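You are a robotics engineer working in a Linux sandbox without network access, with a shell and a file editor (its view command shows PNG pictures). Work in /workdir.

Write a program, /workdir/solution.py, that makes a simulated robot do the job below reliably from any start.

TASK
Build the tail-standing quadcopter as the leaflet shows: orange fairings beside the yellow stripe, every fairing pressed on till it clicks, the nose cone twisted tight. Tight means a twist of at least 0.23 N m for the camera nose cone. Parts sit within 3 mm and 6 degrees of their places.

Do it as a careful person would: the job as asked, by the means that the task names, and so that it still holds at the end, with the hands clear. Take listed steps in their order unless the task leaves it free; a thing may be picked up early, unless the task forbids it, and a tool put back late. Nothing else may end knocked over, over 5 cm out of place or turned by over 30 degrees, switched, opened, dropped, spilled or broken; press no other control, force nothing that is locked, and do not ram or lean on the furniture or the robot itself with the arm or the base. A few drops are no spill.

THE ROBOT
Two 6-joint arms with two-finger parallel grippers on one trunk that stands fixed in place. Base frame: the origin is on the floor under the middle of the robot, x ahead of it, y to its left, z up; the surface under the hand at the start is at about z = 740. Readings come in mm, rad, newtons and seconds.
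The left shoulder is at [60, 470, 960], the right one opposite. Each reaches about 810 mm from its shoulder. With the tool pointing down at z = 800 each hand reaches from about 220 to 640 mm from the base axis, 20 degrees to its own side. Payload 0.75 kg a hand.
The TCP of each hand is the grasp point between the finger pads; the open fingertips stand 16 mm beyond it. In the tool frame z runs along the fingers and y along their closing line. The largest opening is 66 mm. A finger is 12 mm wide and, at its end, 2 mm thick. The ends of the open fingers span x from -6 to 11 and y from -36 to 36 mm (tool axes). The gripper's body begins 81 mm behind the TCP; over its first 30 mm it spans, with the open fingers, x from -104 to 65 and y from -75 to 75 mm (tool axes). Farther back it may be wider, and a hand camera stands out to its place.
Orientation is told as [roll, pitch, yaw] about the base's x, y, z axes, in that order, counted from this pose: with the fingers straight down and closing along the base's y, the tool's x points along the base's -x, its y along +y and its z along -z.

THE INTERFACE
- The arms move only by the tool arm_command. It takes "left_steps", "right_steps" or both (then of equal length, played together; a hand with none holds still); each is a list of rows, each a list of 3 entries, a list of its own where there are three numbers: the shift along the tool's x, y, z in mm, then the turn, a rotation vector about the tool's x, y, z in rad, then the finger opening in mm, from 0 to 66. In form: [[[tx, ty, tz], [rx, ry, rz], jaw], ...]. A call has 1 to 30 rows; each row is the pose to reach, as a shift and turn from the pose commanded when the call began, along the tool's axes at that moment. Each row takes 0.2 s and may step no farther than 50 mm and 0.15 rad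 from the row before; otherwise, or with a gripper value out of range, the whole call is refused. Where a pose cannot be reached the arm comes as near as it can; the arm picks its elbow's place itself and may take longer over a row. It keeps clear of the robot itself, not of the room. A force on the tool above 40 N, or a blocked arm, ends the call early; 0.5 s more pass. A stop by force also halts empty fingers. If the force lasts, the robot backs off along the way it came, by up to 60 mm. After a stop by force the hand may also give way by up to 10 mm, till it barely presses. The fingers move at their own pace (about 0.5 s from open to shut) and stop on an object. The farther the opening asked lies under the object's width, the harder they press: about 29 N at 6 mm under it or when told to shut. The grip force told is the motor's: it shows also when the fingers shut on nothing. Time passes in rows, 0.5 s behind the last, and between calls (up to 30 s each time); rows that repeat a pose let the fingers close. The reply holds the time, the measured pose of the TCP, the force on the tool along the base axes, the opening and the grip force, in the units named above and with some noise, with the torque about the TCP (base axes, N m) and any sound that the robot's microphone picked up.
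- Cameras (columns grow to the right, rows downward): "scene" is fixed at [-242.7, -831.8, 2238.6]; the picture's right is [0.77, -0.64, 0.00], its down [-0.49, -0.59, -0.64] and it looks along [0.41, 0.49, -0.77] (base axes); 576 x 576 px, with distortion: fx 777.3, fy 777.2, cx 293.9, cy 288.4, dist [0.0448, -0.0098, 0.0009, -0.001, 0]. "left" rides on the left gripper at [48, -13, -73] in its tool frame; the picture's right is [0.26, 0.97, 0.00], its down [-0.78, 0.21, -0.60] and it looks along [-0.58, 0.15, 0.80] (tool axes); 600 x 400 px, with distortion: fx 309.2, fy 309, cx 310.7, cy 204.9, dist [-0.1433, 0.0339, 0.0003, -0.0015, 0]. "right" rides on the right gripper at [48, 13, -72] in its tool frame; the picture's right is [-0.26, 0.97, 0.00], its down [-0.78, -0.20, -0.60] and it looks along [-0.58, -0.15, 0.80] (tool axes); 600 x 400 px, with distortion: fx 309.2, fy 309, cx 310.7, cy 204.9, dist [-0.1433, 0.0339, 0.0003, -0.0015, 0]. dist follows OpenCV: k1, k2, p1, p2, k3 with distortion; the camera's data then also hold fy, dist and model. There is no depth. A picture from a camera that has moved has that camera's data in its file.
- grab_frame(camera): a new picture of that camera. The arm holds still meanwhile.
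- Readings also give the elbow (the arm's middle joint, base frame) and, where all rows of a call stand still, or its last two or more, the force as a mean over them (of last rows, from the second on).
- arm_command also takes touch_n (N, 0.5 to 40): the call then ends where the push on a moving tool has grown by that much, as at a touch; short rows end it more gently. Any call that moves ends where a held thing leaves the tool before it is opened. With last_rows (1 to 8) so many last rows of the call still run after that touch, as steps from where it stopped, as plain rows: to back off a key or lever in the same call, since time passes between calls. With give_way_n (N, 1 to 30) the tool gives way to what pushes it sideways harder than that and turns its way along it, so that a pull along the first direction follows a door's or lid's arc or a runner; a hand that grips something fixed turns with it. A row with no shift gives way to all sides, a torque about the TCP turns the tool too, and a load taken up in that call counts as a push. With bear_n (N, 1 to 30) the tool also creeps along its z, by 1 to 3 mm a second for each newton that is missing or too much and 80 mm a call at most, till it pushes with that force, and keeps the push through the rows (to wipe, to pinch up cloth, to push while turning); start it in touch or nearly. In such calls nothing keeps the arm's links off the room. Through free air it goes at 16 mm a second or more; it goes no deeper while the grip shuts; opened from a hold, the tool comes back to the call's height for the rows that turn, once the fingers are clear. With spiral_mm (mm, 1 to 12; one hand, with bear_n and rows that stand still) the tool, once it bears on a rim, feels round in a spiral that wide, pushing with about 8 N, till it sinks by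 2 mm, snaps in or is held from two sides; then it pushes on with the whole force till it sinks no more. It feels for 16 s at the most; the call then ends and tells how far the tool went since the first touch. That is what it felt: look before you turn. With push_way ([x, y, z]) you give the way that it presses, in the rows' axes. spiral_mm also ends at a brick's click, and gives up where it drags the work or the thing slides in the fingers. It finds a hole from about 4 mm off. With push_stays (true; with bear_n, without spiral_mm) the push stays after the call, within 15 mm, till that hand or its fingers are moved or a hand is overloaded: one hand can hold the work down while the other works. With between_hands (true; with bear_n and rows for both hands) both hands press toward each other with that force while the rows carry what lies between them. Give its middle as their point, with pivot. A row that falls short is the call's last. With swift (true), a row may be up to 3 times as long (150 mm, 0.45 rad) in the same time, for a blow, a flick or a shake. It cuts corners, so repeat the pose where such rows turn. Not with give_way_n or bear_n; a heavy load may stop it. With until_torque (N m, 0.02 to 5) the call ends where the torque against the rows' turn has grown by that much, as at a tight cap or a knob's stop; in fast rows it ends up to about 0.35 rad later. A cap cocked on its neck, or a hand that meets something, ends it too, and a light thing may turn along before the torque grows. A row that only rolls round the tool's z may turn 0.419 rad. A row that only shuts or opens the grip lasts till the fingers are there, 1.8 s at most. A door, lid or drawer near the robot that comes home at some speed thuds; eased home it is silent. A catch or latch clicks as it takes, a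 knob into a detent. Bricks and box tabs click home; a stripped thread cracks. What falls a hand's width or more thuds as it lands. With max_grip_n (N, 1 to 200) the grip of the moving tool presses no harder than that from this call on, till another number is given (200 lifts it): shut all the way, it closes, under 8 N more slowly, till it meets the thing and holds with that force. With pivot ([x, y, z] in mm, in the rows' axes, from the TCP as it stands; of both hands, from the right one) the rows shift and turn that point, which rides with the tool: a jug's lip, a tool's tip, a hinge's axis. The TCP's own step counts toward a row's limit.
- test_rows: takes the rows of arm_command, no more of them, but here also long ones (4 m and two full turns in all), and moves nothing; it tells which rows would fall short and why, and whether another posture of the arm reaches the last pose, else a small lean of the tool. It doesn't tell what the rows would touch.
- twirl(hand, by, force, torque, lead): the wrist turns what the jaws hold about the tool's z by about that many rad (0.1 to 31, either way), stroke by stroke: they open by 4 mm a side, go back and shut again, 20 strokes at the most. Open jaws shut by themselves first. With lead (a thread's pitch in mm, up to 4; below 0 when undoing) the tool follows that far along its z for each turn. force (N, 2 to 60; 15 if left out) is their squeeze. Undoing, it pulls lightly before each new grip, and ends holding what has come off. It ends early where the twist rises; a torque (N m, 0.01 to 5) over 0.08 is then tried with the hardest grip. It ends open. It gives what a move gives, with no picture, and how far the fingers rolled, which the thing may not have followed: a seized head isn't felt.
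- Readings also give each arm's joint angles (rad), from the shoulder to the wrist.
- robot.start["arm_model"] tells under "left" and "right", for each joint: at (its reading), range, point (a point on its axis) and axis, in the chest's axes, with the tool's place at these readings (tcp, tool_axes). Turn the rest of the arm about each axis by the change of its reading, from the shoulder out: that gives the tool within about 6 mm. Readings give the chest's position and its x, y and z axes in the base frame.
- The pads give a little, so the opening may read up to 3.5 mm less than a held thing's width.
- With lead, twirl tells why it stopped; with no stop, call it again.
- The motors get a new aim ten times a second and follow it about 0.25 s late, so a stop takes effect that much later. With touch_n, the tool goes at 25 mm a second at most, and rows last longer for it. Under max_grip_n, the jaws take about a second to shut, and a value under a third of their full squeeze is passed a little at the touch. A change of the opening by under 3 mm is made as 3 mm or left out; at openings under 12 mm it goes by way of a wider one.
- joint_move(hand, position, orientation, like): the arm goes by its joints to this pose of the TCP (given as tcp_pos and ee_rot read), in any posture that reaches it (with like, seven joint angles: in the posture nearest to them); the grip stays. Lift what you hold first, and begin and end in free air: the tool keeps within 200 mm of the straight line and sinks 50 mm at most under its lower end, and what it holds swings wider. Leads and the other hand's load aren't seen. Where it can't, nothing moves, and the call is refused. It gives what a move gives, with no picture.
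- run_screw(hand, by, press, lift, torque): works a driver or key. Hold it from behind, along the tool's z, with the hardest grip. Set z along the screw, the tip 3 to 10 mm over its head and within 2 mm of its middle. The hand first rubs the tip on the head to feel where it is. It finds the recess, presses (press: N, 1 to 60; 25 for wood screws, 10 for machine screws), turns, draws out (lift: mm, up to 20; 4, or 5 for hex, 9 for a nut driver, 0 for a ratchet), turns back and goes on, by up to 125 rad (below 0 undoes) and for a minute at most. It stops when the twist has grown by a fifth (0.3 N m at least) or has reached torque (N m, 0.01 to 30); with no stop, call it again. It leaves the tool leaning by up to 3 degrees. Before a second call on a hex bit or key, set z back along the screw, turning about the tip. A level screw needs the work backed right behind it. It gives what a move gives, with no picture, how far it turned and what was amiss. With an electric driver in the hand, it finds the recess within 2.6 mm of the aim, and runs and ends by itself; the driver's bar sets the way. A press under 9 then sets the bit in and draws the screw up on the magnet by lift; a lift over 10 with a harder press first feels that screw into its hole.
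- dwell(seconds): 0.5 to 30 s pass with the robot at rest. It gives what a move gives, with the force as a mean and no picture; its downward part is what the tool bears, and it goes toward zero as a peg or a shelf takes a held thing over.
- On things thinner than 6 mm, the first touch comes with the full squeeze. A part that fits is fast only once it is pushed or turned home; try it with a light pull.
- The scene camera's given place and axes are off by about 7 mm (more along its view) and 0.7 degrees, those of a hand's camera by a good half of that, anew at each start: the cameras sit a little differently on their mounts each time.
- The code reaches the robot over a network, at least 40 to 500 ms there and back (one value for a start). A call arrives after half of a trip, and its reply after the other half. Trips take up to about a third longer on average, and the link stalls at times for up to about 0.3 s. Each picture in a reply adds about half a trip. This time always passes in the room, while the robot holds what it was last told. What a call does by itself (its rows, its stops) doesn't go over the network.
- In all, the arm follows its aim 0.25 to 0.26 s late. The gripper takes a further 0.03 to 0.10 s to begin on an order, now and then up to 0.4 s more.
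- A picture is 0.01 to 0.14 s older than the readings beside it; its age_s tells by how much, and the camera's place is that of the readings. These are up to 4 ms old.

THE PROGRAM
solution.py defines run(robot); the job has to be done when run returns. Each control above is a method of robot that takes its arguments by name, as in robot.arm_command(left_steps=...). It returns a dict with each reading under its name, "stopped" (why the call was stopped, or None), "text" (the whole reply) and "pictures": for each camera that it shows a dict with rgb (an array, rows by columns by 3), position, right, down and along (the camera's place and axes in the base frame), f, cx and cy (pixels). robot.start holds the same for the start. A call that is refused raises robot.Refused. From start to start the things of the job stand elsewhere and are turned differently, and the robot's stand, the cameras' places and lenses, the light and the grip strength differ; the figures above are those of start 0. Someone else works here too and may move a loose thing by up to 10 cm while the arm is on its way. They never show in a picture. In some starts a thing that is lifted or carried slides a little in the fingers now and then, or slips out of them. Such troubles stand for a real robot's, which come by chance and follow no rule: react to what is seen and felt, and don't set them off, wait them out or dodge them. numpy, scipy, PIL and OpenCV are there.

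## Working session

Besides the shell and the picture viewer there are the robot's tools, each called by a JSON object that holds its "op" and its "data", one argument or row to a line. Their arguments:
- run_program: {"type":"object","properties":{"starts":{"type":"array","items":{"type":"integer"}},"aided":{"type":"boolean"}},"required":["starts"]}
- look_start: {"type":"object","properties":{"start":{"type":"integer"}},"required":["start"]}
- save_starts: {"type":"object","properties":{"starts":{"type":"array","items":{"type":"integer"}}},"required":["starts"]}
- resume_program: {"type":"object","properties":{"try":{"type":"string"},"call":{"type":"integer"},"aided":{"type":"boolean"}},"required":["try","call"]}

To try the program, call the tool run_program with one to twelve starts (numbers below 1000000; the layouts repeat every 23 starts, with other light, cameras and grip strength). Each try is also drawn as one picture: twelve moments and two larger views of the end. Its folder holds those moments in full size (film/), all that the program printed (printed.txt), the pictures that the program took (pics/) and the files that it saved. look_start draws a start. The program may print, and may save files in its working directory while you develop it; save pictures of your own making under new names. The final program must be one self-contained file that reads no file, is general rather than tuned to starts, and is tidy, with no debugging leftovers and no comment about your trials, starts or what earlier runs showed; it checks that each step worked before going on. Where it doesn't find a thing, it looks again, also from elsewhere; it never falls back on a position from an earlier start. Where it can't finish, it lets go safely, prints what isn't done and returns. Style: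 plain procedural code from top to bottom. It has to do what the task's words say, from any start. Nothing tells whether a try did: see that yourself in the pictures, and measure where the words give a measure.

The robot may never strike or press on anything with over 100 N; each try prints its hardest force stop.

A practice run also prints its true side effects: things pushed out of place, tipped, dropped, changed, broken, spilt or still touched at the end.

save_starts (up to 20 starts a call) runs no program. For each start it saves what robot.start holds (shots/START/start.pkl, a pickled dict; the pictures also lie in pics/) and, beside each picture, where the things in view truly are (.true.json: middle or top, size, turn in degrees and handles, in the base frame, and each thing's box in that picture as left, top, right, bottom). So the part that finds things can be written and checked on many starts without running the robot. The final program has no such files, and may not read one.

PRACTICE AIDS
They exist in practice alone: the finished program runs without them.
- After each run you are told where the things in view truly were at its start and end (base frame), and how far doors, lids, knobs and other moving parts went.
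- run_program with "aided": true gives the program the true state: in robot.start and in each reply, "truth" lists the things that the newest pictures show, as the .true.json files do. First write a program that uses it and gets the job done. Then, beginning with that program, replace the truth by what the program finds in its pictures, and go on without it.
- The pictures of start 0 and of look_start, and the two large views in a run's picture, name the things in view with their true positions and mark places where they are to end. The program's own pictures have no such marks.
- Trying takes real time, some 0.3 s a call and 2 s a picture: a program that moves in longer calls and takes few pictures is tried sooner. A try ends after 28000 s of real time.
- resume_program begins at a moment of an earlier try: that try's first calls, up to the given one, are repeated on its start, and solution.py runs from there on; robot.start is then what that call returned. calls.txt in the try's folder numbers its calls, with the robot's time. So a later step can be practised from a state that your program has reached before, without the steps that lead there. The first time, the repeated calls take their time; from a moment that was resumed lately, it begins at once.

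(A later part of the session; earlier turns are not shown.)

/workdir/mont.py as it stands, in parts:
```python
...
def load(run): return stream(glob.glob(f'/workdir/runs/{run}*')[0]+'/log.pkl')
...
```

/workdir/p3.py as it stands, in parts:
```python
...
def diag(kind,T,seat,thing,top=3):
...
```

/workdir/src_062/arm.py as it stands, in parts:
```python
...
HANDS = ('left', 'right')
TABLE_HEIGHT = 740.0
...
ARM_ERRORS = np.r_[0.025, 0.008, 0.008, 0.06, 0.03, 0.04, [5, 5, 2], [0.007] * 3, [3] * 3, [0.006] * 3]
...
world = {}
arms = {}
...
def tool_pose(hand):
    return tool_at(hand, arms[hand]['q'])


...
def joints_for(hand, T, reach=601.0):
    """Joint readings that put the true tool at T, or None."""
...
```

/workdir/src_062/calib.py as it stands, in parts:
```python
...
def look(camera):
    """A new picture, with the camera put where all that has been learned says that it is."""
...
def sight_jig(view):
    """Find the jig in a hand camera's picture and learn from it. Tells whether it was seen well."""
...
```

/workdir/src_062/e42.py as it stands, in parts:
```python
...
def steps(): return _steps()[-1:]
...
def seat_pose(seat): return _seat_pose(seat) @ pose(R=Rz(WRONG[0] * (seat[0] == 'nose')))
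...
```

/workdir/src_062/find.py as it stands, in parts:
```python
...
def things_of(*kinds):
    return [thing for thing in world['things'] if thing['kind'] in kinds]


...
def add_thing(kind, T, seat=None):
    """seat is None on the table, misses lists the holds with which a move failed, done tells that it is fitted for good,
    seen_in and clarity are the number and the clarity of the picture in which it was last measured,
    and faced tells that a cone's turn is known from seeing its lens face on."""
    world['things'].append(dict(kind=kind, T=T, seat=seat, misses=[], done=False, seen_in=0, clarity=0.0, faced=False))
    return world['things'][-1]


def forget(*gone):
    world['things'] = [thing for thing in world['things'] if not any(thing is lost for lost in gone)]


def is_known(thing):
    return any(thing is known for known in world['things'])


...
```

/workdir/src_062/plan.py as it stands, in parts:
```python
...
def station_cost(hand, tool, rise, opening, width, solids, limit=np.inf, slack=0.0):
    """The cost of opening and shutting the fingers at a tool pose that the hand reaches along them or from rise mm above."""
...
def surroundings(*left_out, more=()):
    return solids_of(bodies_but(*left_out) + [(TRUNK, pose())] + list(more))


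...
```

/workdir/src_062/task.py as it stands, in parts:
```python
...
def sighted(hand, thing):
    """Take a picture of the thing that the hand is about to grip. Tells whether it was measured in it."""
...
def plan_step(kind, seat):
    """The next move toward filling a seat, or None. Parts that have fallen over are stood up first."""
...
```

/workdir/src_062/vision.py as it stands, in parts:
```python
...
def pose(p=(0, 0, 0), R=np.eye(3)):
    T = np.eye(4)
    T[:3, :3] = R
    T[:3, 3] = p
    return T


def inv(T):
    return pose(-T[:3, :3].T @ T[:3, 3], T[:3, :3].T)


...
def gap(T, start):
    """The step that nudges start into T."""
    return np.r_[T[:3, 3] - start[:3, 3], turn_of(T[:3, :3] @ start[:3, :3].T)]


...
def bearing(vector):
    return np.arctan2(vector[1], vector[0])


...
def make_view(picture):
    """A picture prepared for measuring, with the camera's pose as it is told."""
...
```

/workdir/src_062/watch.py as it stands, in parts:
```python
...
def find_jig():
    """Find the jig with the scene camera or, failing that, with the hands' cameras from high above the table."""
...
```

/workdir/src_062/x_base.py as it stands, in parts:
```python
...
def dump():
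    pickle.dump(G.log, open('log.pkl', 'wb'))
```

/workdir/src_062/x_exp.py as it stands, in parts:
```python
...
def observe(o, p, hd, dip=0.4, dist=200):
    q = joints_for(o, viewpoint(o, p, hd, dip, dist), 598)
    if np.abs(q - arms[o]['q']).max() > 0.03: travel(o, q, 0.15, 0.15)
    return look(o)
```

View /workdir/v/a.png

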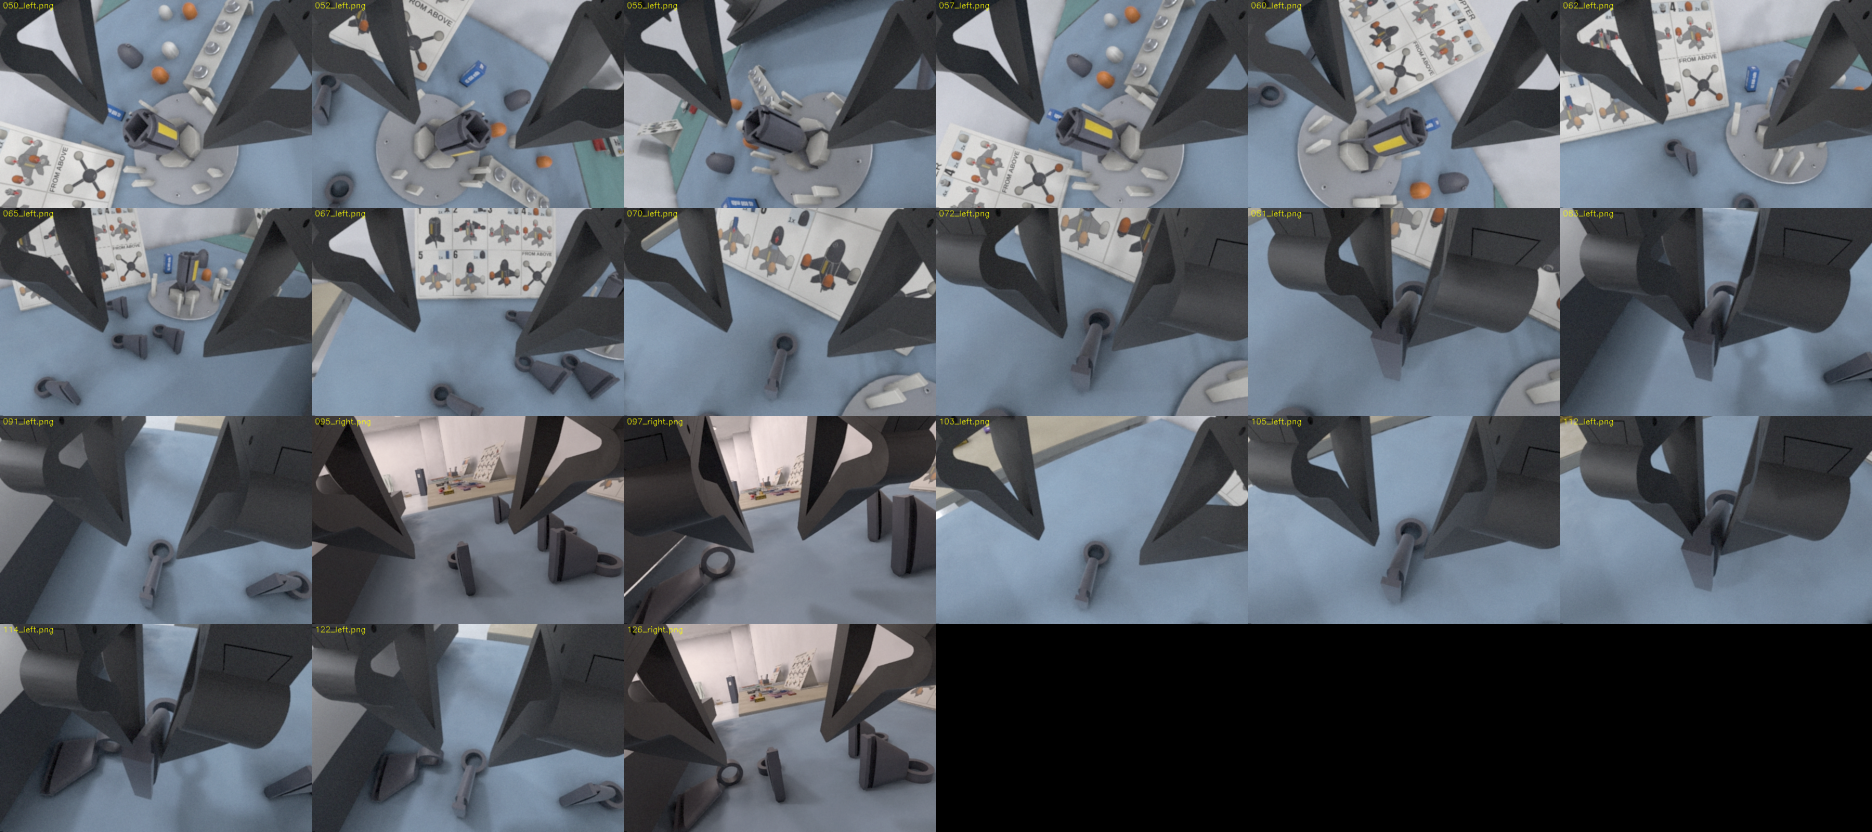

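```bash
cd /workdir; sed -n '560,600p' runs/064_start295/calls.txt | tr '\n' ';'; echo; for f in runs/064_start295/pics/5[6-9]*.json; do python3 -c "
import json,sys
d=json.load(open('$f')); print('$f'[-14:],d['position'],d['along'],d['right'])"; done; cat src/hand.py; grep -n "TRUNK" -A3 src/parts.py src/hand.py | head -30; cat src/calib.py; ls -d runs/*start19 runs/*start42 runs/*start65 runs/*start88 runs/*start111 runs/*start134 runs/*start157 runs/*start180 runs/*start203 runs/*start226 runs/*start249 2>/dev/null
```

```text
567_right.json [400.3, -118.4, 1000.3] [0.5965, 0.4173, -0.6855] [-0.4819, 0.8693, 0.1099]
569_right.json [550.3, -135.6, 908.0] [0.8311, -0.4268, -0.3564] [0.5036, 0.8496, 0.1571]
571_right.json [587.8, -144.5, 855.1] [0.8318, -0.4852, -0.2697] [0.538, 0.8241, 0.177]
574_right.json [546.7, -125.1, 894.7] [0.802, -0.5103, -0.3106] [0.5726, 0.8049, 0.1558]
578_right.json [543.4, -120.0, 883.9] [0.8024, -0.5358, -0.2629] [0.5854, 0.7924, 0.1715]
581_right.json [621.1, -340.0, 898.2] [0.5232, 0.825, -0.2138] [-0.7969, 0.5624, 0.2203]
584_right.json [552.2, -127.8, 912.3] [0.8086, -0.4678, -0.3569] [0.546, 0.8227, 0.1586]
587_right.json [624.0, -340.9, 903.5] [0.4933, 0.842, -0.2184] [-0.8138, 0.5353, 0.2262]
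589_right.json [640.6, -299.2, 860.2] [0.5164, 0.8501, -0.1036] [-0.8155, 0.525, 0.2435]
592_right.json [551.9, -133.1, 904.0] [0.8318, -0.4245, -0.3576] [0.5018, 0.8504, 0.158]
595_right.json [546.8, -126.9, 894.9] [0.8121, -0.4921, -0.3137] [0.5566, 0.8145, 0.1635]


# ---------------------------------------------------------------- the gripper's shape

def finger_shape(side):
    """One finger in tool axes, with the inner face of its tip at y = 0."""
    shape = new_shape()
    sections = ((-1.2, 7.8, 0, 2.4, 16.7), (-13.8, 14.8, 3.3, 16.5, -17), (-20.8, 19, 5.4, 23.5, -35), (-27, 22, 7.5, 26.5, -50))
    blade = [(x, y, z) for x0, x1, y0, y1, z in sections for x in (x0, x1) for y in (y0, y1)]
    knuckle = [(18.3 + 9.6 * np.cos(a), y, -49.7 + 9.6 * np.sin(a)) for a in np.arange(12) * np.pi / 6 for y in (7, 26.5)]
    root = list(itertools.product((-38, 16), (7, 29), (-80, -46)))
    for corners in (blade, knuckle, root):
        add_hull(shape, np.array(corners) * [1, side, 1])
    return shape


FINGERS = {side: finger_shape(side) for side in (-1, 1)}


def fingers_of(hand):
    return [(FINGERS[side], tool_pose(hand) @ pose((0, side * arms[hand]['width'] / 2, 0))) for side in (-1, 1)]


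def finger_free(hand, view):
    """The part of a hand camera's picture that its own fingers leave free."""
    doubt = np.sqrt(np.diag(world['spread'])[18 * HANDS.index(hand):][12:15].max())
    return cv2.distanceTransform(1 - cover(view, fingers_of(hand)), cv2.DIST_L2, 3) > 3 + 7 * doubt


FINGER_BALLS = np.array([(x, y, z, r) for xs, y, z, r in (
    ((1, 5.5), 1.5, 14.5, 2.2), ((-1, 3, 7), 3, 9, 3.2), ((-3, 2, 7), 5, 2, 4.5), ((-5, 1, 7), 7.3, -7, 5.8),
    ((-7, 0.5, 8), 10, -17, 7.5), ((-10, 0, 9), 13, -30, 9.5), ((-16, 0, 17), 17, -47, 11.5), ((-8, 11), 17, -65, 14)) for x in xs])
PALM_BALLS = np.array([(x, y, -92, 17) for x in (-3, 11) for y in range(-60, 61, 20)]
                      + [(x, y, -82, 14) for x in (35, 52) for y in (-14, 0, 14)]
                      + [(-83, y, -115, 32) for y in (-8, 8)]
                      + [(-45, 0, -118, 22), (-8, 0, -125, 34), (-5, 0, -160, 38), (0, 0, -200, 42)])
# The room that is wanted around each sphere of the two fingers, the palm and the arm.
MARGINS = np.repeat([6.0, 15.0, 30.0], [2 * len(FINGER_BALLS), len(PALM_BALLS), 12])
TRUNK = new_shape()
add_hull(TRUNK, list(itertools.product((-300, 200), (-700, 700), (600, 845))))


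def balls_of(hand, q, width):
    """Spheres (x, y, z, radius) that cover the gripper and the arm."""
    tool, _, points = chain(hand, q, arms[hand]['errors'])
    finger = FINGER_BALLS + [0, width / 2, 0, 0]
    balls = np.vstack([finger, finger * [1, -1, 1, 1], PALM_BALLS])
    balls[:, :3] = apply(tool, balls[:, :3])
    share = np.linspace(0.15, 1, 6)[:, None]
    links = [np.c_[points[a] + share * (points[b] - points[a]), np.full(6, radius)] for a, b, radius in ((3, 2, 42), (2, 1, 60))]
    return np.vstack([balls] + links)


def balls_in(shape, T):
    """Points at the middles and corners of a body's hulls, as spheres without size."""
    points = np.vstack([np.vstack([corners[::len(corners) // 24 + 1], middle]) for _, middle, _, corners in shape['hulls']])
    return np.c_[apply(T, points), np.zeros(len(points))]


def solids_of(bodies):
    """The planes, middles and radii of the bodies' hulls, in the base frame."""
    hulls = [(planes @ inv(T), apply(T, middle), radius) for shape, T in bodies for planes, middle, radius, _ in shape['hulls']]
    planes, middles, radii = zip(*hulls)
    return planes, np.array(middles), np.array(radii)


def gaps(balls, solids, enough=30.0):
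    """How far each sphere is from the nearest solid, or enough."""
    planes, middles, radii = solids
    least = np.full(len(balls), enough)
    for k in np.flatnonzero((cdist(balls[:, :3], middles) - balls[:, 3:] - radii < enough).any(0)):
        least = np.minimum(least, (balls[:, :3] @ planes[k][:, :3].T + planes[k][:, 3]).max(1) - balls[:, 3])
    return least
src/hand.py:39:TRUNK = new_shape()
src/hand.py:40:add_hull(TRUNK, list(itertools.product((-300, 200), (-700, 700), (600, 845))))
src/hand.py-41-
src/hand.py-42-
src/hand.py-43-def balls_of(hand, q, width):


# ---------------------------------------------------------------- looking, and learning the arms' errors

def look(camera):
    """A new picture, with the camera put where all that has been learned says that it is."""
    view = make_view(world['robot'].grab_frame(camera=camera)['pictures'][camera])
    world['pictures'] += 1
    view.update(camera=camera, number=world['pictures'])
    if camera in HANDS:
        view['q'] = arms[camera]['q'].copy()
        view['T'] = tool_pose(camera) @ camera_mount(camera)
        view['free'] = finger_free(camera, view)
    else:
        view['T'][:3, 3] += world['jig'][:3, 3] - world['first_jig'][:3, 3]
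    for hand in HANDS:
        if arms[hand]['held']:
            arms[hand]['held']['T'] = tool_pose(hand) @ arms[hand]['held']['grip']
    return view


def jig_spread(hand, q):
    """Covariance of the jig's pose as this arm's camera will find it."""
    J = sighting_slopes(hand, q)
    return J @ world['spread'] @ J.T + spread_of(0.4, 0.003)


def sighting_slopes(hand, q):
    J = np.zeros((6, 40))
    J[:, 18 * HANDS.index(hand):][:, :18] = camera_slopes(hand, q, world['jig'][:3, 3])
    J[:, 36:] = -np.eye(6)[:, [0, 1, 2, 5]]
    return J


def calibrate():
    """Fit the errors of both arms and the jig's place to all sightings of the jig."""
    prior = np.diag(1 / np.r_[ARM_ERRORS, ARM_ERRORS, 30, 30, 3, 0.2] ** 2)
    before = world['jig']
    for _ in range(3):
        x = np.r_[arms['left']['errors'], arms['right']['errors'], gap(world['jig'], world['first_jig'])[[0, 1, 2, 5]]]
        known, pull = prior.copy(), -prior @ x
        for hand, q, seen, weight in world['sightings']:
            misfit = gap(tool_at(hand, q) @ camera_mount(hand) @ seen, world['jig'])
            J = sighting_slopes(hand, q)
            trust = weight / (1 + misfit @ weight @ misfit / 60) if len(world['sightings']) > 10 else weight
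            known += J.T @ trust @ J
            pull -= J.T @ trust @ misfit
        world['spread'] = np.linalg.inv(known)
        x = x + world['spread'] @ pull
        arms['left']['errors'], arms['right']['errors'] = x[:18], x[18:36]
        world['jig'] = nudged(world['first_jig'], np.r_[x[36:39], 0, 0, x[39]])
    for thing in world['things']:
        thing['T'] = pose((world['jig'] - before)[:3, 3]) @ thing['T']


def likely_poses(view, shape, T, spread, count):
    """Poses drawn from the spread around T and slid across the picture to where the edges fit best."""
    _, points, _, normals = visible_edges(view, shape, T, [(shape, T)])
    pick = np.linspace(0, len(points) - 1, min(len(points), 200)).astype(int)
    points, normals = points[pick], normals[pick]
    middle = apply(T, points.mean(0))
    depth = apply(inv(view['T']), middle)[2]
    steps = np.arange(-10, 11, 2.5)
    shifts = np.stack(np.meshgrid(steps, steps), -1).reshape(-1, 1, 2)
    trials = []
    for step in np.random.default_rng(len(world['sightings'])).multivariate_normal(np.zeros(6), spread, count):
        score = edge_score(view, pixels_of(view, apply(nudged(T, step), points)) + shifts, normals, 2.5)
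        step[:3] += view['T'][:3, :2] @ shifts[score.argmax(), 0] * depth / view['lens']['f']
        trials.append((score.max(), nudged(T, step)))
    return [T for _, T in sorted(trials, key=lambda trial: -trial[0])[:5]]


def sight_jig(view):
    """Find the jig in a hand camera's picture and learn from it. Tells whether it was seen well."""
    hand, jig = view['camera'], world['jig']
    spread = jig_spread(hand, view['q'])
    doubt = np.sqrt(np.trace(spread[:3, :3]))
    starts = [jig] + (likely_poses(view, JIG, jig, 1.5 * spread, int(min(150 * doubt, 4000))) if doubt > 3 else [])
    fit = max((match(view, JIG, T, 4 * spread, (), (6, 5, 4, 3, 2, 1.5), jig) for T in starts), key=lambda fit: fit['count'])
    note('jig', hand, doubt, fit['share'], fit['count'])
    if fit['share'] < 0.55 or fit['count'] < 150:
        return False
    top = np.eye(6)
    top[:3, 3:] = np.cross([0, 0, 110], np.eye(3)).T
    noise = 6 * np.linalg.inv(fit['known'] + np.linalg.inv(spread_of(20, 0.2))) + top @ spread_of(0.2, 0.0008) @ top.T
    seen = inv(view['T']) @ fit['T']
    world['sightings'].append((hand, view['q'], seen, np.linalg.inv(noise)))
    calibrate()
    view['T'] = world['jig'] @ inv(seen)
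    return True


def viewpoint(hand, target, heading, dip, distance, roll=0.0):
    """Tool pose from which the hand's camera looks at the target along the heading, dipping by this angle."""
    axes = Rz(heading) @ Ry(np.pi / 2 + dip) @ Rz(np.pi / 2 + roll)
    camera = pose(target - distance * axes[:, 2], axes @ Rx(-0.2))
    return camera @ inv(camera_mount(hand))
runs/043_start203
runs/046_start226
runs/049_start249
```

```bash
cd /workdir; cat src/arm.py | sed -n 1,140p; cat src/dbg.py
```

```text
# ---------------------------------------------------------------- the arms and their errors

HANDS = ('left', 'right')
TABLE_HEIGHT = 740.0
DOWN = np.diag([-1.0, 1.0, -1.0])
UPPER_ARM, FOREARM, HAND_LENGTH, ELBOW_OFFSET = 305.85, 300.0, 199.75, 0.19595
JOINT_SIGNS = {'left': np.array([-1, 1, 1, -1, 1, -1]), 'right': np.ones(6)}
JOINT_LOW = np.array([-2.0, -1.6, 0.0, -2.95, 0.12, -2.95])
JOINT_HIGH = np.array([2.0, 1.215, 2.9, 2.95, 2.15, 2.95])
# Per arm: offsets of the six joints, shift and turn of its base, shift and turn of its camera on the mount.
ARM_ERRORS = np.r_[0.025, 0.008, 0.008, 0.06, 0.03, 0.04, [5, 5, 2], [0.007] * 3, [3] * 3, [0.006] * 3]

# How far the joints give, in rad per N m, and how far an aim must lead to move them when they bear no load.
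GIVE = np.array([0.005, 0.003, 0.003, 0.010, 0.008, 0.015])
STICTION = np.array([0.0036, 0.0028, 0.0028, 0.002, 0.002, 0.004])

world = {}
arms = {}


def other(hand):
    return HANDS[1 - HANDS.index(hand)]


def chain(hand, q, errors=np.zeros(18)):
    """Tool pose, joint axes and points on them, for joint readings q and the given errors of the arm."""
    q = q + errors[:6]
    shoulder = arms[hand]['shoulder'] + errors[6:9]
    base = turn(errors[9:12]) @ Rz(q[0])
    forearm = base @ Ry(q[1] + q[2])
    rolled = forearm @ Rz(q[3])
    R = rolled @ Ry(q[4]) @ Rz(q[5])
    elbow = shoulder + base @ Ry(q[1] + ELBOW_OFFSET)[:, 2] * UPPER_ARM
    wrist = elbow + forearm[:, 2] * FOREARM
    axes = np.array([base[:, 2], base[:, 1], base[:, 1], forearm[:, 2], rolled[:, 1], R[:, 2]])
    return pose(wrist + R[:, 2] * HAND_LENGTH, R), axes, np.array([shoulder, shoulder, elbow, wrist, wrist, wrist])


def turn_slopes(axes, points, place):
    """Nudges of a pose at place, one column for a unit turn about each axis."""
    return np.vstack([np.cross(axes, place - points).T, axes.T])


def tool_at(hand, q):
    return chain(hand, q, arms[hand]['errors'])[0]


def tool_pose(hand):
    return tool_at(hand, arms[hand]['q'])


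def camera_mount(hand):
    return nudged(arms[hand]['mount'], arms[hand]['errors'][12:])


def camera_slopes(hand, q, place):
    """Nudges of a pose at place that rides with the camera, one column for each error of the arm."""
    tool, axes, points = chain(hand, q, arms[hand]['errors'])
    eye = (tool @ camera_mount(hand))[:3, 3]
    shifts = np.eye(6)[:, :3]
    return np.hstack([turn_slopes(axes, points, place), shifts, turn_slopes(np.eye(3), points[0], place),
                      shifts @ tool[:3, :3], turn_slopes(tool[:3, :3].T, eye, place)])


def joints_for(hand, T, reach=601.0):
    """Joint readings that put the true tool at T, or None."""
    errors = arms[hand]['errors']
    T = inv(pose(arms[hand]['shoulder'] + errors[6:9], turn(errors[9:12]))) @ T
    wrist = T[:3, 3] - HAND_LENGTH * T[:3, 2]
    span = np.linalg.norm(wrist)
    if not 200 < span < reach:
        return None
    bend = np.arccos((span ** 2 - UPPER_ARM ** 2 - FOREARM ** 2) / (2 * UPPER_ARM * FOREARM))
    rise = np.arctan2(np.hypot(*wrist[:2]), wrist[2]) - np.arctan2(FOREARM * np.sin(bend), UPPER_ARM + FOREARM * np.cos(bend))
    base = np.arctan2(wrist[1], wrist[0])
    M = (Rz(base) @ Ry(rise + bend)).T @ T[:3, :3]
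    q = np.array([base, rise - ELBOW_OFFSET, bend + ELBOW_OFFSET, np.arctan2(M[1, 2], M[0, 2]),
                  np.arccos(np.clip(M[2, 2], -1, 1)), np.arctan2(M[2, 1], -M[2, 0])]) - errors[:6]
    return q if np.all((q > JOINT_LOW) & (q < JOINT_HIGH)) else None


def leaning(heading, lean, roll=0.0):
    """Tool axes with the fingers leaning from the vertical toward the heading."""
    return Rz(heading) @ Ry(-lean) @ DOWN @ Rz(roll)


def read_pose(hand, reply):
    return pose(reply[hand + '_tcp_pos'], Rotation.from_euler('xyz', reply[hand + '_ee_rot']).as_matrix() @ DOWN)


def take_readings(reply):
    """Keep the reply; the coarse joint readings are sharpened by the finer reading of the tool's pose."""
    world['reply'] = reply
    scale = np.repeat([1 / 0.12, 1 / 0.001], 3)
    for hand in HANDS:
        q = np.delete(reply[hand + '_joint angles'], 2) * JOINT_SIGNS[hand]
        T, axes, points = chain(hand, q)
        J = turn_slopes(axes, points, T[:3, 3]) * scale[:, None]
        arms[hand]['q'] = q + np.linalg.solve(J.T @ J + np.eye(6) / 0.0015 ** 2, J.T @ (gap(read_pose(hand, reply), T) * scale))
        arms[hand]['width'] = reply[hand + '_gripper_width']
    return reply


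def begin(robot):
    start = robot.start
    world.clear()
    world.update(robot=robot, sightings=[], things=[], pictures=0, heard='', ready=False, slack=0.0, entered=set())
    world['jig'] = world['first_jig'] = pose((0, 0, TABLE_HEIGHT))
    world['spread'] = np.diag(np.r_[ARM_ERRORS, ARM_ERRORS, 15, 15, 3, 0.06] ** 2)
    for hand in HANDS:
        arms[hand] = dict(shoulder=np.round(np.add(start['chest position'], start['arm_model'][hand]['point'][1])),
                          mount=inv(read_pose(hand, start)) @ make_view(start['pictures'][hand])['told'],
                          errors=np.zeros(18), jaw=66.0, held=None, adrift=True)
    take_readings(start)
    for hand in HANDS:
        arms[hand]['aim'] = arms[hand]['q'].copy()


# ---------------------------------------------------------------- moving

def rows_between(hand, first, last, pace):
    """Joint vectors from first to last, so close that each makes a row."""
    for count in itertools.count(1):
        path = [first + (last - first) * k / count for k in range(count + 1)]
        poses = [chain(hand, q)[0] for q in path]
        steps = np.array([gap(b, a) for a, b in zip(poses, poses[1:])])
        longest = max(np.linalg.norm(steps[:, :3], axis=1).max() / pace, np.linalg.norm(steps[:, 3:], axis=1).max() / 0.14)
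        if longest <= 1 and np.abs(last - first).max() / count < 0.2:
            return path[1:]


def play(hand, aims, pace=45.0, hold=0):
    """Lead the arm's aim through these joint vectors. Tells whether all rows ran."""
    arm = arms[hand]
    if arm['adrift']:
        settle(hand)
    path = [q for a, b in zip([arm['aim']] + list(aims), aims) for q in rows_between(hand, a, b, pace)]
    path += path[-1:] * hold

import pickle, time, copy, os, sys
np.set_printoptions(suppress=True, precision=2, linewidth=200)
LOG = dict(calls=[], pics=[]); T0 = time.time()
def slim(r): return {k: v for k, v in r.items() if k not in ('pictures', 'arm_model')}
class Spy:
    def __init__(s, robot, n0=0):
        s.r = robot; s.start = robot.start; s.Refused = robot.Refused; s.n = n0; s.truth = robot.start.get('truth')
    def __getattr__(s, name):
        f = getattr(s.r, name)
        def call(**kw):
            s.n += 1
            flush()
            t0 = time.time(); r = f(**kw); LOG['t_' + name] = LOG.get('t_' + name, 0) + time.time() - t0
            if r.get('truth'): s.truth = r['truth']
            e = dict(n=s.n, name=name, kw={k: v for k, v in kw.items() if 'steps' not in k}, r=slim(r), tag=LOG.get('tag', ''),
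                     aim={h: arms[h]['aim'].copy() for h in arms if 'aim' in arms[h]})
            with open('calls.pkl', 'ab') as out: pickle.dump(e, out)
            if name == 'grab_frame':
                c = kw['camera']
                LOG['pics'].append(dict(n=s.n, tag=LOG.get('tag', ''), cam=c, r=r, state=slim(world['reply']), snap=snapshot(True)))
            else:
                ex = [l for l in r['text'].split('\n') if not l.startswith(('left_', 'right_', 'chest', 'clock', 'stop')) and 'joints allow' not in l]
                if ex or r['stopped']: note('!!', (r['stopped'] or '')[:110], ' | '.join(ex)[:220])
            return r
        return call
def flush():
    if LOG['pics']:
        with open('log.pkl', 'ab') as out: pickle.dump(dict(LOG['pics'].pop(), after=snapshot(True)), out)
    if LOG.get('notes'):
        with open('notes.txt', 'a') as out: out.write(''.join('%d %s\n' % (n, ' '.join(fmt(x) for x in a)) for n, a in LOG.pop('notes')))
def snapshot(light=False):
    memo = {id(t['view']): 0 for t in world.get('things', []) + [a['held'] for a in arms.values() if a['held']] if 'view' in t}
    return copy.deepcopy(({k: v for k, v in world.items() if k not in ('robot', 'reply') and not (light and k in ('sightings', 'scene'))}, arms), memo)
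def checkpoint(name):
    pickle.dump((world['robot'].n, snapshot()), open(f'cp_{name}.pkl', 'wb')); print('CP', name, world['robot'].n)
def restore(robot, path, call=None):
    import glob
    n, (w, a) = pickle.load(open(glob.glob('/workdir/runs/' + path)[0], 'rb'))
    world.clear(); world.update(w); arms.update(a); world['robot'] = Spy(robot, call or n)
    if 'left_tcp_pos' in robot.start: take_readings(robot.start)
    else: take_readings(world['robot'].dwell(seconds=0.5))
def dump():
    print('real', int(time.time() - T0), {k[2:]: int(v) for k, v in LOG.items() if k.startswith('t_')})
    import resource; print('MB', resource.getrusage(0).ru_maxrss // 1024, 'cpu', int(time.process_time())); flush()
def tag(t): LOG['tag'] = t
def truth(name):
    t = world['robot'].truth
    t = t['things'] if isinstance(t, dict) and 'things' in t else t
    return [x for x in t if x['name'] == name]
D = np.radians
def guarded(f):
    def run(robot):
        try: f(robot)
        except Exception:
            import traceback; print(traceback.format_exc()[-1200:])
        dump()
    return run
def note(*a):
    LOG.setdefault('notes', []).append((getattr(world.get('robot'), 'n', 0), copy.deepcopy(a)))
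def fmt(x):
    if isinstance(x, (float, np.floating)): return '%.2f' % x
    if isinstance(x, (np.ndarray, list)): return '[' + ' '.join(('%.1f' if abs(v) > 0.25 else '%.2f') % v for v in x) + ']'
    if isinstance(x, tuple) and len(x) == 16: return '%.0f,%.0f,%.0f,z%.1f' % (x[3], x[7], np.degrees(np.arctan2(x[4], x[0])), x[10])
    if isinstance(x, tuple): return '(' + ','.join(fmt(v) for v in x) + ')'
    return str(x)
def stage():
    take_readings(world['robot'].dwell(seconds=0.5))
    pickle.dump((world['robot'].n, snapshot()), open(f"cp_{world['robot'].n}.pkl", 'wb')); note('CP', len(open_steps()), 'open', world['reply']['clock'])
_measure_seated = measure_seated
def measure_seated(view, kind, seat, T, others):
    best = _measure_seated(view, kind, seat, T, others)
    note('seated', kind, seat, gap(best['T'], seat_pose(seat))[[0, 1, 2, 5]], best['share'], best['colour'], best['shown'], 'COCKED' * int(is_cocked(best['T'])))
    return best
```

```bash
cd /workdir; ls runs/064_start295/pics/*.png | sed 's/.*\///; s/.png//' | tr '\n' ' '; ls runs/049_start249 | head -8; cat mont.py; grep -n "def make_view" -A16 src/vision.py
cat > rp.py <<'E'
from dv import *
import json
run='runs/064_start295'
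def pic(f):
    d=json.load(open(f[:-3]+'json')); d['rgb']=cv2.imread(f)[...,::-1].copy(); return d
files=sorted(glob.glob(run+'/pics/*.png'))
n,(w,a)=pickle.load(open(sorted(glob.glob('runs/049_start249/cp_*.pkl'))[0],'rb'))
arms.update(a)
world.update(sightings=[], things=[], pictures=0, heard='', ready=False, slack=0.0, entered=set())
world['jig'] = world['first_jig'] = pose((0, 0, TABLE_HEIGHT))
world['spread'] = np.diag(np.r_[ARM_ERRORS, ARM_ERRORS, 15, 15, 3, 0.06] ** 2)
for h in HANDS: arms[h].update(errors=np.zeros(18),held=None,width=66.0)
def note(*a): print('   ',' '.join(fmt(x) for x in a))
class R:
    f=None
    def grab_frame(s,camera): return dict(pictures={camera:pic(s.f)})
world['robot']=R()
def see(f,width=66.0):
    cam=f.split('_')[-1][:-4]; world['robot'].f=f
    if cam in HANDS:
        e=arms[cam]['errors']; arms[cam]['errors']=np.zeros(18)
        q=joints_for(cam,make_view(pic(f))['told']@inv(arms[cam]['mount']),606)
        arms[cam]['errors']=e; arms[cam]['q']=q; arms[cam]['width']=width
    return cam
if __name__=='__main__':
    for f in files:
        k=int(f.split('/')[-1][:3])
        if k==0: continue
        if k>68: break
        cam=see(f); print(f[-14:])
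        if cam=='scene':
            if world['jig'][0,3]==0: find_jig()
        else:
            v=look(cam)
            if sum(s[0]==cam for s in world['sightings'])<8: sight_jig(v)
            else: observe(v)
    pickle.dump(({k:v for k,v in world.items() if k!='robot'},arms),open('rp.pkl','wb'))
    print(world['jig'])
    for t in world['things']: print(t['kind'],t['T'][:3,3],np.degrees(bearing(t['T'][:3,0])),t['T'][2,2])
E
time python3 rp.py | tail -90
```

```text
000_left 000_right 000_scene 006_scene 010_right 013_right 016_right 019_right 021_right 024_right 026_right 029_right 031_right 034_right 036_right 040_left 043_left 046_left 050_left 052_left 055_left 059_left 062_left 064_left 066_left 069_left 071_left 074_left 085_left 087_left 095_left 101_right 104_right 106_right 115_right 117_right 127_right 133_right 138_left 140_left 142_left 148_left 150_left 160_left 169_left 178_left 183_left 188_right 192_left 195_left 200_left 202_left 211_left 221_left 223_left 225_left 230_left 234_left 241_left 245_right 247_right 254_right 256_right 264_right 274_right 276_right 278_right 283_right 285_right 293_right 298_right 303_left 305_left 311_left 314_left 323_left 327_left 331_left 335_right 337_right 342_right 344_right 356_right 361_right 363_right 365_right 370_right 373_right 385_right 390_right 392_right 397_right 399_right 401_right 407_right 409_right 415_right 421_right 423_right 425_right 430_right 433_right 441_right 444_left 446_left 453_left 455_left 463_left 473_left 476_right 478_right 484_right 486_right 492_right 501_right 503_right 505_right 510_right 514_right 520_right 530_right 532_right 534_right 539_right 542_right 549_right 558_right 567_right 569_right 571_right 574_right 578_right 581_right 584_right 587_right 589_right 592_right 595_right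 calls.txt
film
film.png
pics
printed.txt
solution.py
import sys, pickle, numpy as np, cv2, glob
# usage: mont.py rundir out cols scale idx...
def stream(path):
    out=[]; f=open(path,'rb')
    while True:
        try: x=pickle.load(f)
        except Exception: return out
        out+=x if isinstance(x,list) else [x]
def load(run): return stream(glob.glob(f'/workdir/runs/{run}*')[0]+'/log.pkl')
def mont(ims,out,cols,scale=1):
    ims=[cv2.resize(i,None,fx=scale,fy=scale,interpolation=cv2.INTER_CUBIC if scale>1 else cv2.INTER_AREA) if scale!=1 else i for i in ims]
    H=max(i.shape[0] for i in ims); W=max(i.shape[1] for i in ims)
    rows=(len(ims)+cols-1)//cols
    M=np.zeros((rows*H,cols*W,3),np.uint8)
    for k,i in enumerate(ims): M[k//cols*H:k//cols*H+i.shape[0],k%cols*W:k%cols*W+i.shape[1]]=i
    cv2.imwrite(out,M[...,::-1])
def gam(i,g=0.6): return (255*(i/255.)**g).astype(np.uint8)
if __name__=='__main__':
    L=load(sys.argv[1]); g=float(sys.argv[4]); idx=[int(a) for a in sys.argv[5:]] or range(len(L))
    ims=[]
    for k in idx:
        i=gam(L[k]['r']['pictures'][L[k]['cam']]['rgb'],g)
        if L[k]['cam']!='scene': i=i[::-1,::-1]
        i=i.copy(); cv2.putText(i,f"{k} {L[k]['tag']}",(5,15),0,0.5,(255,255,0),1); ims.append(i)
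    mont(ims,'/workdir/v/a.png',int(sys.argv[2]),float(sys.argv[3]))
200:def make_view(picture):
201-    """A picture prepared for measuring, with the camera's pose as it is told."""
202-    axes = np.column_stack([picture['right'], picture['down'], picture['along']])
203-    told = pose(picture['position'], Rotation.from_matrix(axes).as_matrix())
204-    lens = dict(f=picture['f'], fy=picture.get('fy', picture['f']), cx=picture['cx'], cy=picture['cy'],
205-                dist=np.asarray(picture.get('dist', np.zeros(5)), float))
206-    rgb = np.asarray(picture['rgb']).astype(np.float32)
207-    return dict(rgb=rgb, tone=cv2.GaussianBlur(rgb, (0, 0), 0.6), lens=lens, told=told, T=told.copy(),
208-                free=np.ones(rgb.shape[:2], bool))
209-
210-
211-def pixels_of(view, points):
212-    return project(view['lens'], apply(inv(view['T']), points))
213-
214-
215-def in_picture(view, pixels, margin=3):
216-    height, width = view['free'].shapeTraceback (most recent call last):
  File "/workdir/rp.py", line 7, in <module>
    n,(w,a)=pickle.load(open(sorted(glob.glob('runs/049_start249/cp_*.pkl'))[0],'rb'))
                             ~~~~~~~~~~~~~~~~~~~~~~~~~~~~~~~~~~~~~~~~~~~~~~~^^^
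IndexError: list index out of range

real	0m0.928s
user	0m0.863s
sys	0m0.176s
```

```bash
cd /workdir; ls runs/*/cp_*.pkl | tail -3; f=$(ls runs/*/cp_*.pkl | tail -1); sed -i "s#sorted(glob.glob('runs/049_start249/cp_\*.pkl'))\[0\]#'$f'#" rp.py; time python3 rp.py | tail -100
```

```text
runs/061_start265/cp_744.pkl
runs/061_start265/cp_764.pkl
runs/061_start265/cp_785.pkl
/006_scene.png
/010_right.png
/013_right.png
/016_right.png
/019_right.png
/021_right.png
/024_right.png
/026_right.png
/029_right.png
/031_right.png
/034_right.png
/036_right.png
s/040_left.png
s/043_left.png
s/046_left.png
s/050_left.png
s/052_left.png
s/055_left.png
s/059_left.png
s/062_left.png
s/064_left.png
s/066_left.png
[[  1.     0.01   0.   535.7 ]
 [ -0.01   1.     0.    -3.25]
 [  0.     0.     1.   739.19]
 [  0.     0.     0.     1.  ]]
leaflet [713.77  65.75 739.34] 15.56414055789334 0.9999988994560614
stand [ 470.29 -215.37  739.34] -98.08343855145725 0.9999994190315238
battery [ 703.02 -186.22  738.12] -22.278673405462087 0.9999999613193113
orange [ 587.44 -134.39  738.52] 4.415945929692997e-07 0.9999999894474042
orange [ 573.82 -336.56  738.34] 1.4240689785730543e-07 0.9999999876627785
cone [ 746.45 -263.2   738.54] -3.22643575405214 0.9999999681776587
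white [ 716.57 -359.87  739.12] -1.1594481424265265e-07 0.9999999923703674
white [ 589.99 -239.41  739.57] 3.7898410796122087e-07 0.9999999846416838
wing [637.73 371.8  739.45] -7.24280133116263 0.999999903163099
wing [401.04 217.1  739.11] 12.28754438884812 0.9999999509727493
wing [535.36 221.21 739.25] 7.397268637924944 0.9999992274697573
wing [511.48 157.52 739.04] -24.094995198961147 0.9999997851888723
motor [ 481.66 -135.21  777.42] -98.08343855145725 0.9999994190315238
motor [ 474.07 -188.67  777.36] -98.08343855145725 0.9999994190315238
motor [ 466.48 -242.14  777.31] -98.08343855145725 0.9999994190315238
motor [ 458.88 -295.6   777.26] -98.08343855145725 0.9999994190315238
real	0m18.491s
user	0m18.320s
sys	0m0.222s
```

```bash
cd /workdir; cat > rp2.py <<'E'
from rp import *
import dv
dv.note=note
w,a=pickle.load(open('rp.pkl','rb')); world.update(w); arms.update(a)
world.update(stripe=0.0,ready=True); world['fuselage']=world['jig'].copy()
forget(*things_of('wing','motor','orange','white'))
for kind,seat in steps()[:12]:
    add_thing(kind,seat_pose(seat),seat)['done']=True
b=things_of('battery')[0]
def show(t): print('   battery',b['T'][:3,3],'yaw %.1f'%np.degrees(bearing(b['T'][:3,0])),'up %.2f'%b['T'][2,2],'share %.2f'%b['fit']['share'],'clar %.2f'%b['clarity'])
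mv=None
for k in (569,571,574,578,581,584,587,589,592,595):
    f=glob.glob(f'{run}/pics/{k}_*.png')[0]
    if k not in (571,589):
        mv=plan_step('battery',('bay',0)); g=mv['grasp']; planned=b['T']
        print('PLAN',mv['thing']['kind'],mv['hold'],mv['seat'][0],'cost %.1f'%mv['cost'],'slack',world['slack'],'lean %.0f'%np.degrees(np.arccos(-g['T'][2,2])),g['use'],g['point'],'head %.0f'%np.degrees(bearing((b['T']@g['T'])[:3,2])),mv['opening'])
        b['misses'].append(mv['hold'])
    cam=see(f,66 if k not in (571,589) else mv['opening']); print(k,'tool head %.0f lean %.0f'%(np.degrees(bearing(tool_pose(cam)[:3,2])),np.degrees(np.arccos(-tool_pose(cam)[2,2]))),tool_pose(cam)[:3,3])
    print('   sighted',sighted(cam,b)); 
    if not is_known(b): print('forgotten'); b=things_of('battery')[0]
    show(b)
    print('   moved',gap(b['T'],planned),[station_cost('right',b['T']@g['T'],8,mv['opening'],g['width'],surroundings(b),slack=s) for s in (0,1.5,3,5)])
    if len(b['misses'])>7: b['misses'].pop(0)
E
time python3 rp2.py
```

```text
PLAN battery ('right', 15) table cost 5.7 slack 0.0 lean 56 standing [ 0.  0. 66.] head 68 46
569 tool head -16 lean 37 [ 628.86 -164.36  878.51]
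    recheck battery [-1.0 -5.9 -0.5 0.06] 0.96 0.95 1.00 1.00
    recheck cone [-0.6 0.25 0.3 0.00] 0.61 0.81 0.99 0.98
   sighted True
   battery [ 701.98 -192.1   737.57] yaw -18.9 up 1.00 share 0.95 clar 0.96
   moved [-1.04 -5.88 -0.55 -0.    0.    0.06] [inf, inf, inf, inf]
571 tool head -19 lean 42 [ 666.32 -177.37  833.83]
    recheck battery [-0.9 -0.22 1.0 -0.04] 1.24 0.82 1.00 1.00
    recheck cone [-0.5 0.05 0.3 -0.00] 0.47 0.99 0.99 0.70
   sighted True
   battery [ 701.06 -192.32  738.56] yaw -21.0 up 1.00 share 0.82 clar 1.24
   moved [-1.96 -6.1   0.45 -0.   -0.    0.02] [np.float64(0.5435048310914785), np.float64(0.4813597096980951), np.float64(0.4813597096980951), np.float64(0.4813597096980951)]
PLAN battery ('right', 5) bay cost 2.8 slack 0.0 lean 51 standing [ 0.  0. 58.] head -21 46
574 tool head -21 lean 40 [ 623.01 -160.43  869.52]
    recheck battery [0.3 -0.4 -0.6 -0.02] 0.91 0.85 1.00 1.00
    recheck cone [0.3 -0.13 -0.23 0.00] 0.55 0.84 0.94 0.96
   sighted True
   battery [ 701.38 -192.71  737.93] yaw -22.0 up 1.00 share 0.85 clar 0.91
   moved [ 0.32 -0.39 -0.64 -0.    0.   -0.02] [inf, inf, inf, inf]
PLAN battery ('right', 14) bay cost 5.2 slack 0.0 lean 51 standing [ 0.  0. 66.] head 68 46
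578 tool head -22 lean 43 [ 619.67 -156.56  863.02]
    recheck battery [-0.4 -0.5 0.5 -0.02] 0.87 0.81 1.00 1.00
    recheck cone [-0.09 -0.3 0.14 0.00] 0.49 0.84 0.91 0.92
   sighted True
   battery [ 701.03 -193.25  738.41] yaw -23.5 up 1.00 share 0.81 clar 0.87
   moved [-0.35 -0.54  0.49 -0.   -0.   -0.02] [np.float64(0.4240336555465632), np.float64(0.4240336555465632), np.float64(0.4240336555465632), np.float64(0.4240336555465632)]
PLAN battery ('right', 5) bay cost 4.6 slack 0.0 lean 51 standing [ 0.  0. 58.] head 67 46
581 tool head 66 lean 40 [ 669.26 -267.96  868.88]
    recheck cone [0.4 1.3 -0.12 0.00] 1.06 0.70 0.94 0.99
    recheck battery [0.3 5.1 -0.4 0.08] 0.93 0.77 1.00 1.00
    recheck leaflet [5.3 4.2 -1.9 0.01] 0.22 0.58 1.00 0.90
   sighted True
   battery [ 701.34 -188.2   737.96] yaw -18.8 up 1.00 share 0.77 clar 0.93
   moved [ 0.31  5.06 -0.45  0.   -0.    0.08] [inf, inf, inf, inf]
PLAN battery ('right', 13) bay cost 5.5 slack 0.0 lean 46 standing [ 0.  0. 66.] head -19 46
584 tool head -18 lean 37 [ 628.98 -160.46  882.94]
    recheck battery [0.18 -4.3 -0.18 -0.05] 0.96 0.84 1.00 1.00
   sighted True
   battery [ 701.52 -192.49  737.78] yaw -21.7 up 1.00 share 0.84 clar 0.96
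   moved [ 0.18 -4.29 -0.18 -0.    0.   -0.05] [inf, inf, inf, inf]
PLAN battery ('right', 6) table cost 6.2 slack 0.0 lean 56 standing [ 0.  0. 58.] head -22 46
587 tool head 68 lean 39 [ 669.77 -267.48  873.54]
    recheck cone [-0.12 0.23 0.02 0.00] 1.06 0.73 0.93 0.99
    recheck battery [0.6 4.4 0.12 -0.01] 0.93 0.79 1.00 1.00
    recheck leaflet [-0.3 0.6 -0.3 -0.00] 0.24 0.59 1.00 0.96
   sighted True
   battery [ 702.14 -188.08  737.9 ] yaw -22.3 up 1.00 share 0.79 clar 0.93
   moved [ 0.62  4.41  0.12  0.   -0.01 -0.01] [inf, inf, inf, inf]
589 tool head 67 lean 46 [ 687.53 -223.64  839.43]
    recheck cone [-0.4 -0.17 0.6 0.01] 1.07 0.73 0.96 0.77
    recheck battery [1.2 3.5 -0.01 0.11] 1.23 0.71 1.00 0.99
    recheck leaflet [2.9 1.3 1.7 -0.03] 0.16 0.77 1.00 0.68
   sighted True
   battery [ 703.38 -184.59  737.9 ] yaw -15.8 up 1.00 share 0.71 clar 1.23
   moved [ 1.86  7.9   0.11  0.   -0.    0.1 ] [np.float64(0.5299375133491806), np.float64(0.4080028893332685), np.float64(0.35104355146361127), np.float64(0.3124391256273513)]
PLAN battery ('right', 4) bay cost 4.3 slack 0.0 lean 46 standing [ 0.  0. 58.] head -16 46
592 tool head -16 lean 37 [ 630.48 -161.69  874.4 ]
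    recheck battery [-1.7 -7.5 0.05 -0.07] 0.97 0.91 1.00 1.00
    recheck cone [0.4 -0.8 -0.5 0.00] 0.61 0.88 0.98 0.98
   sighted True
   battery [ 701.66 -192.05  737.94] yaw -19.9 up 1.00 share 0.91 clar 0.97
   moved [-1.71 -7.46  0.05 -0.    0.   -0.07] [inf, inf, inf, inf]
PLAN battery ('right', 5) bay cost 7.7 slack 0.0 lean 51 standing [ 0.  0. 58.] head -20 46
595 tool head -19 lean 40 [ 623.87 -160.5   869.4 ]
    recheck battery [-0.05 -0.3 0.3 -0.03] 0.92 0.89 1.00 1.00
    recheck cone [0.03 -0.03 0.23 0.00] 0.56 0.86 0.97 0.97
   sighted True
   battery [ 701.62 -192.36  738.24] yaw -21.3 up 1.00 share 0.89 clar 0.92
   moved [-0.05 -0.31  0.3  -0.    0.   -0.03] [inf, inf, inf, inf]
real	0m20.163s
user	0m20.205s
sys	0m0.156s
```

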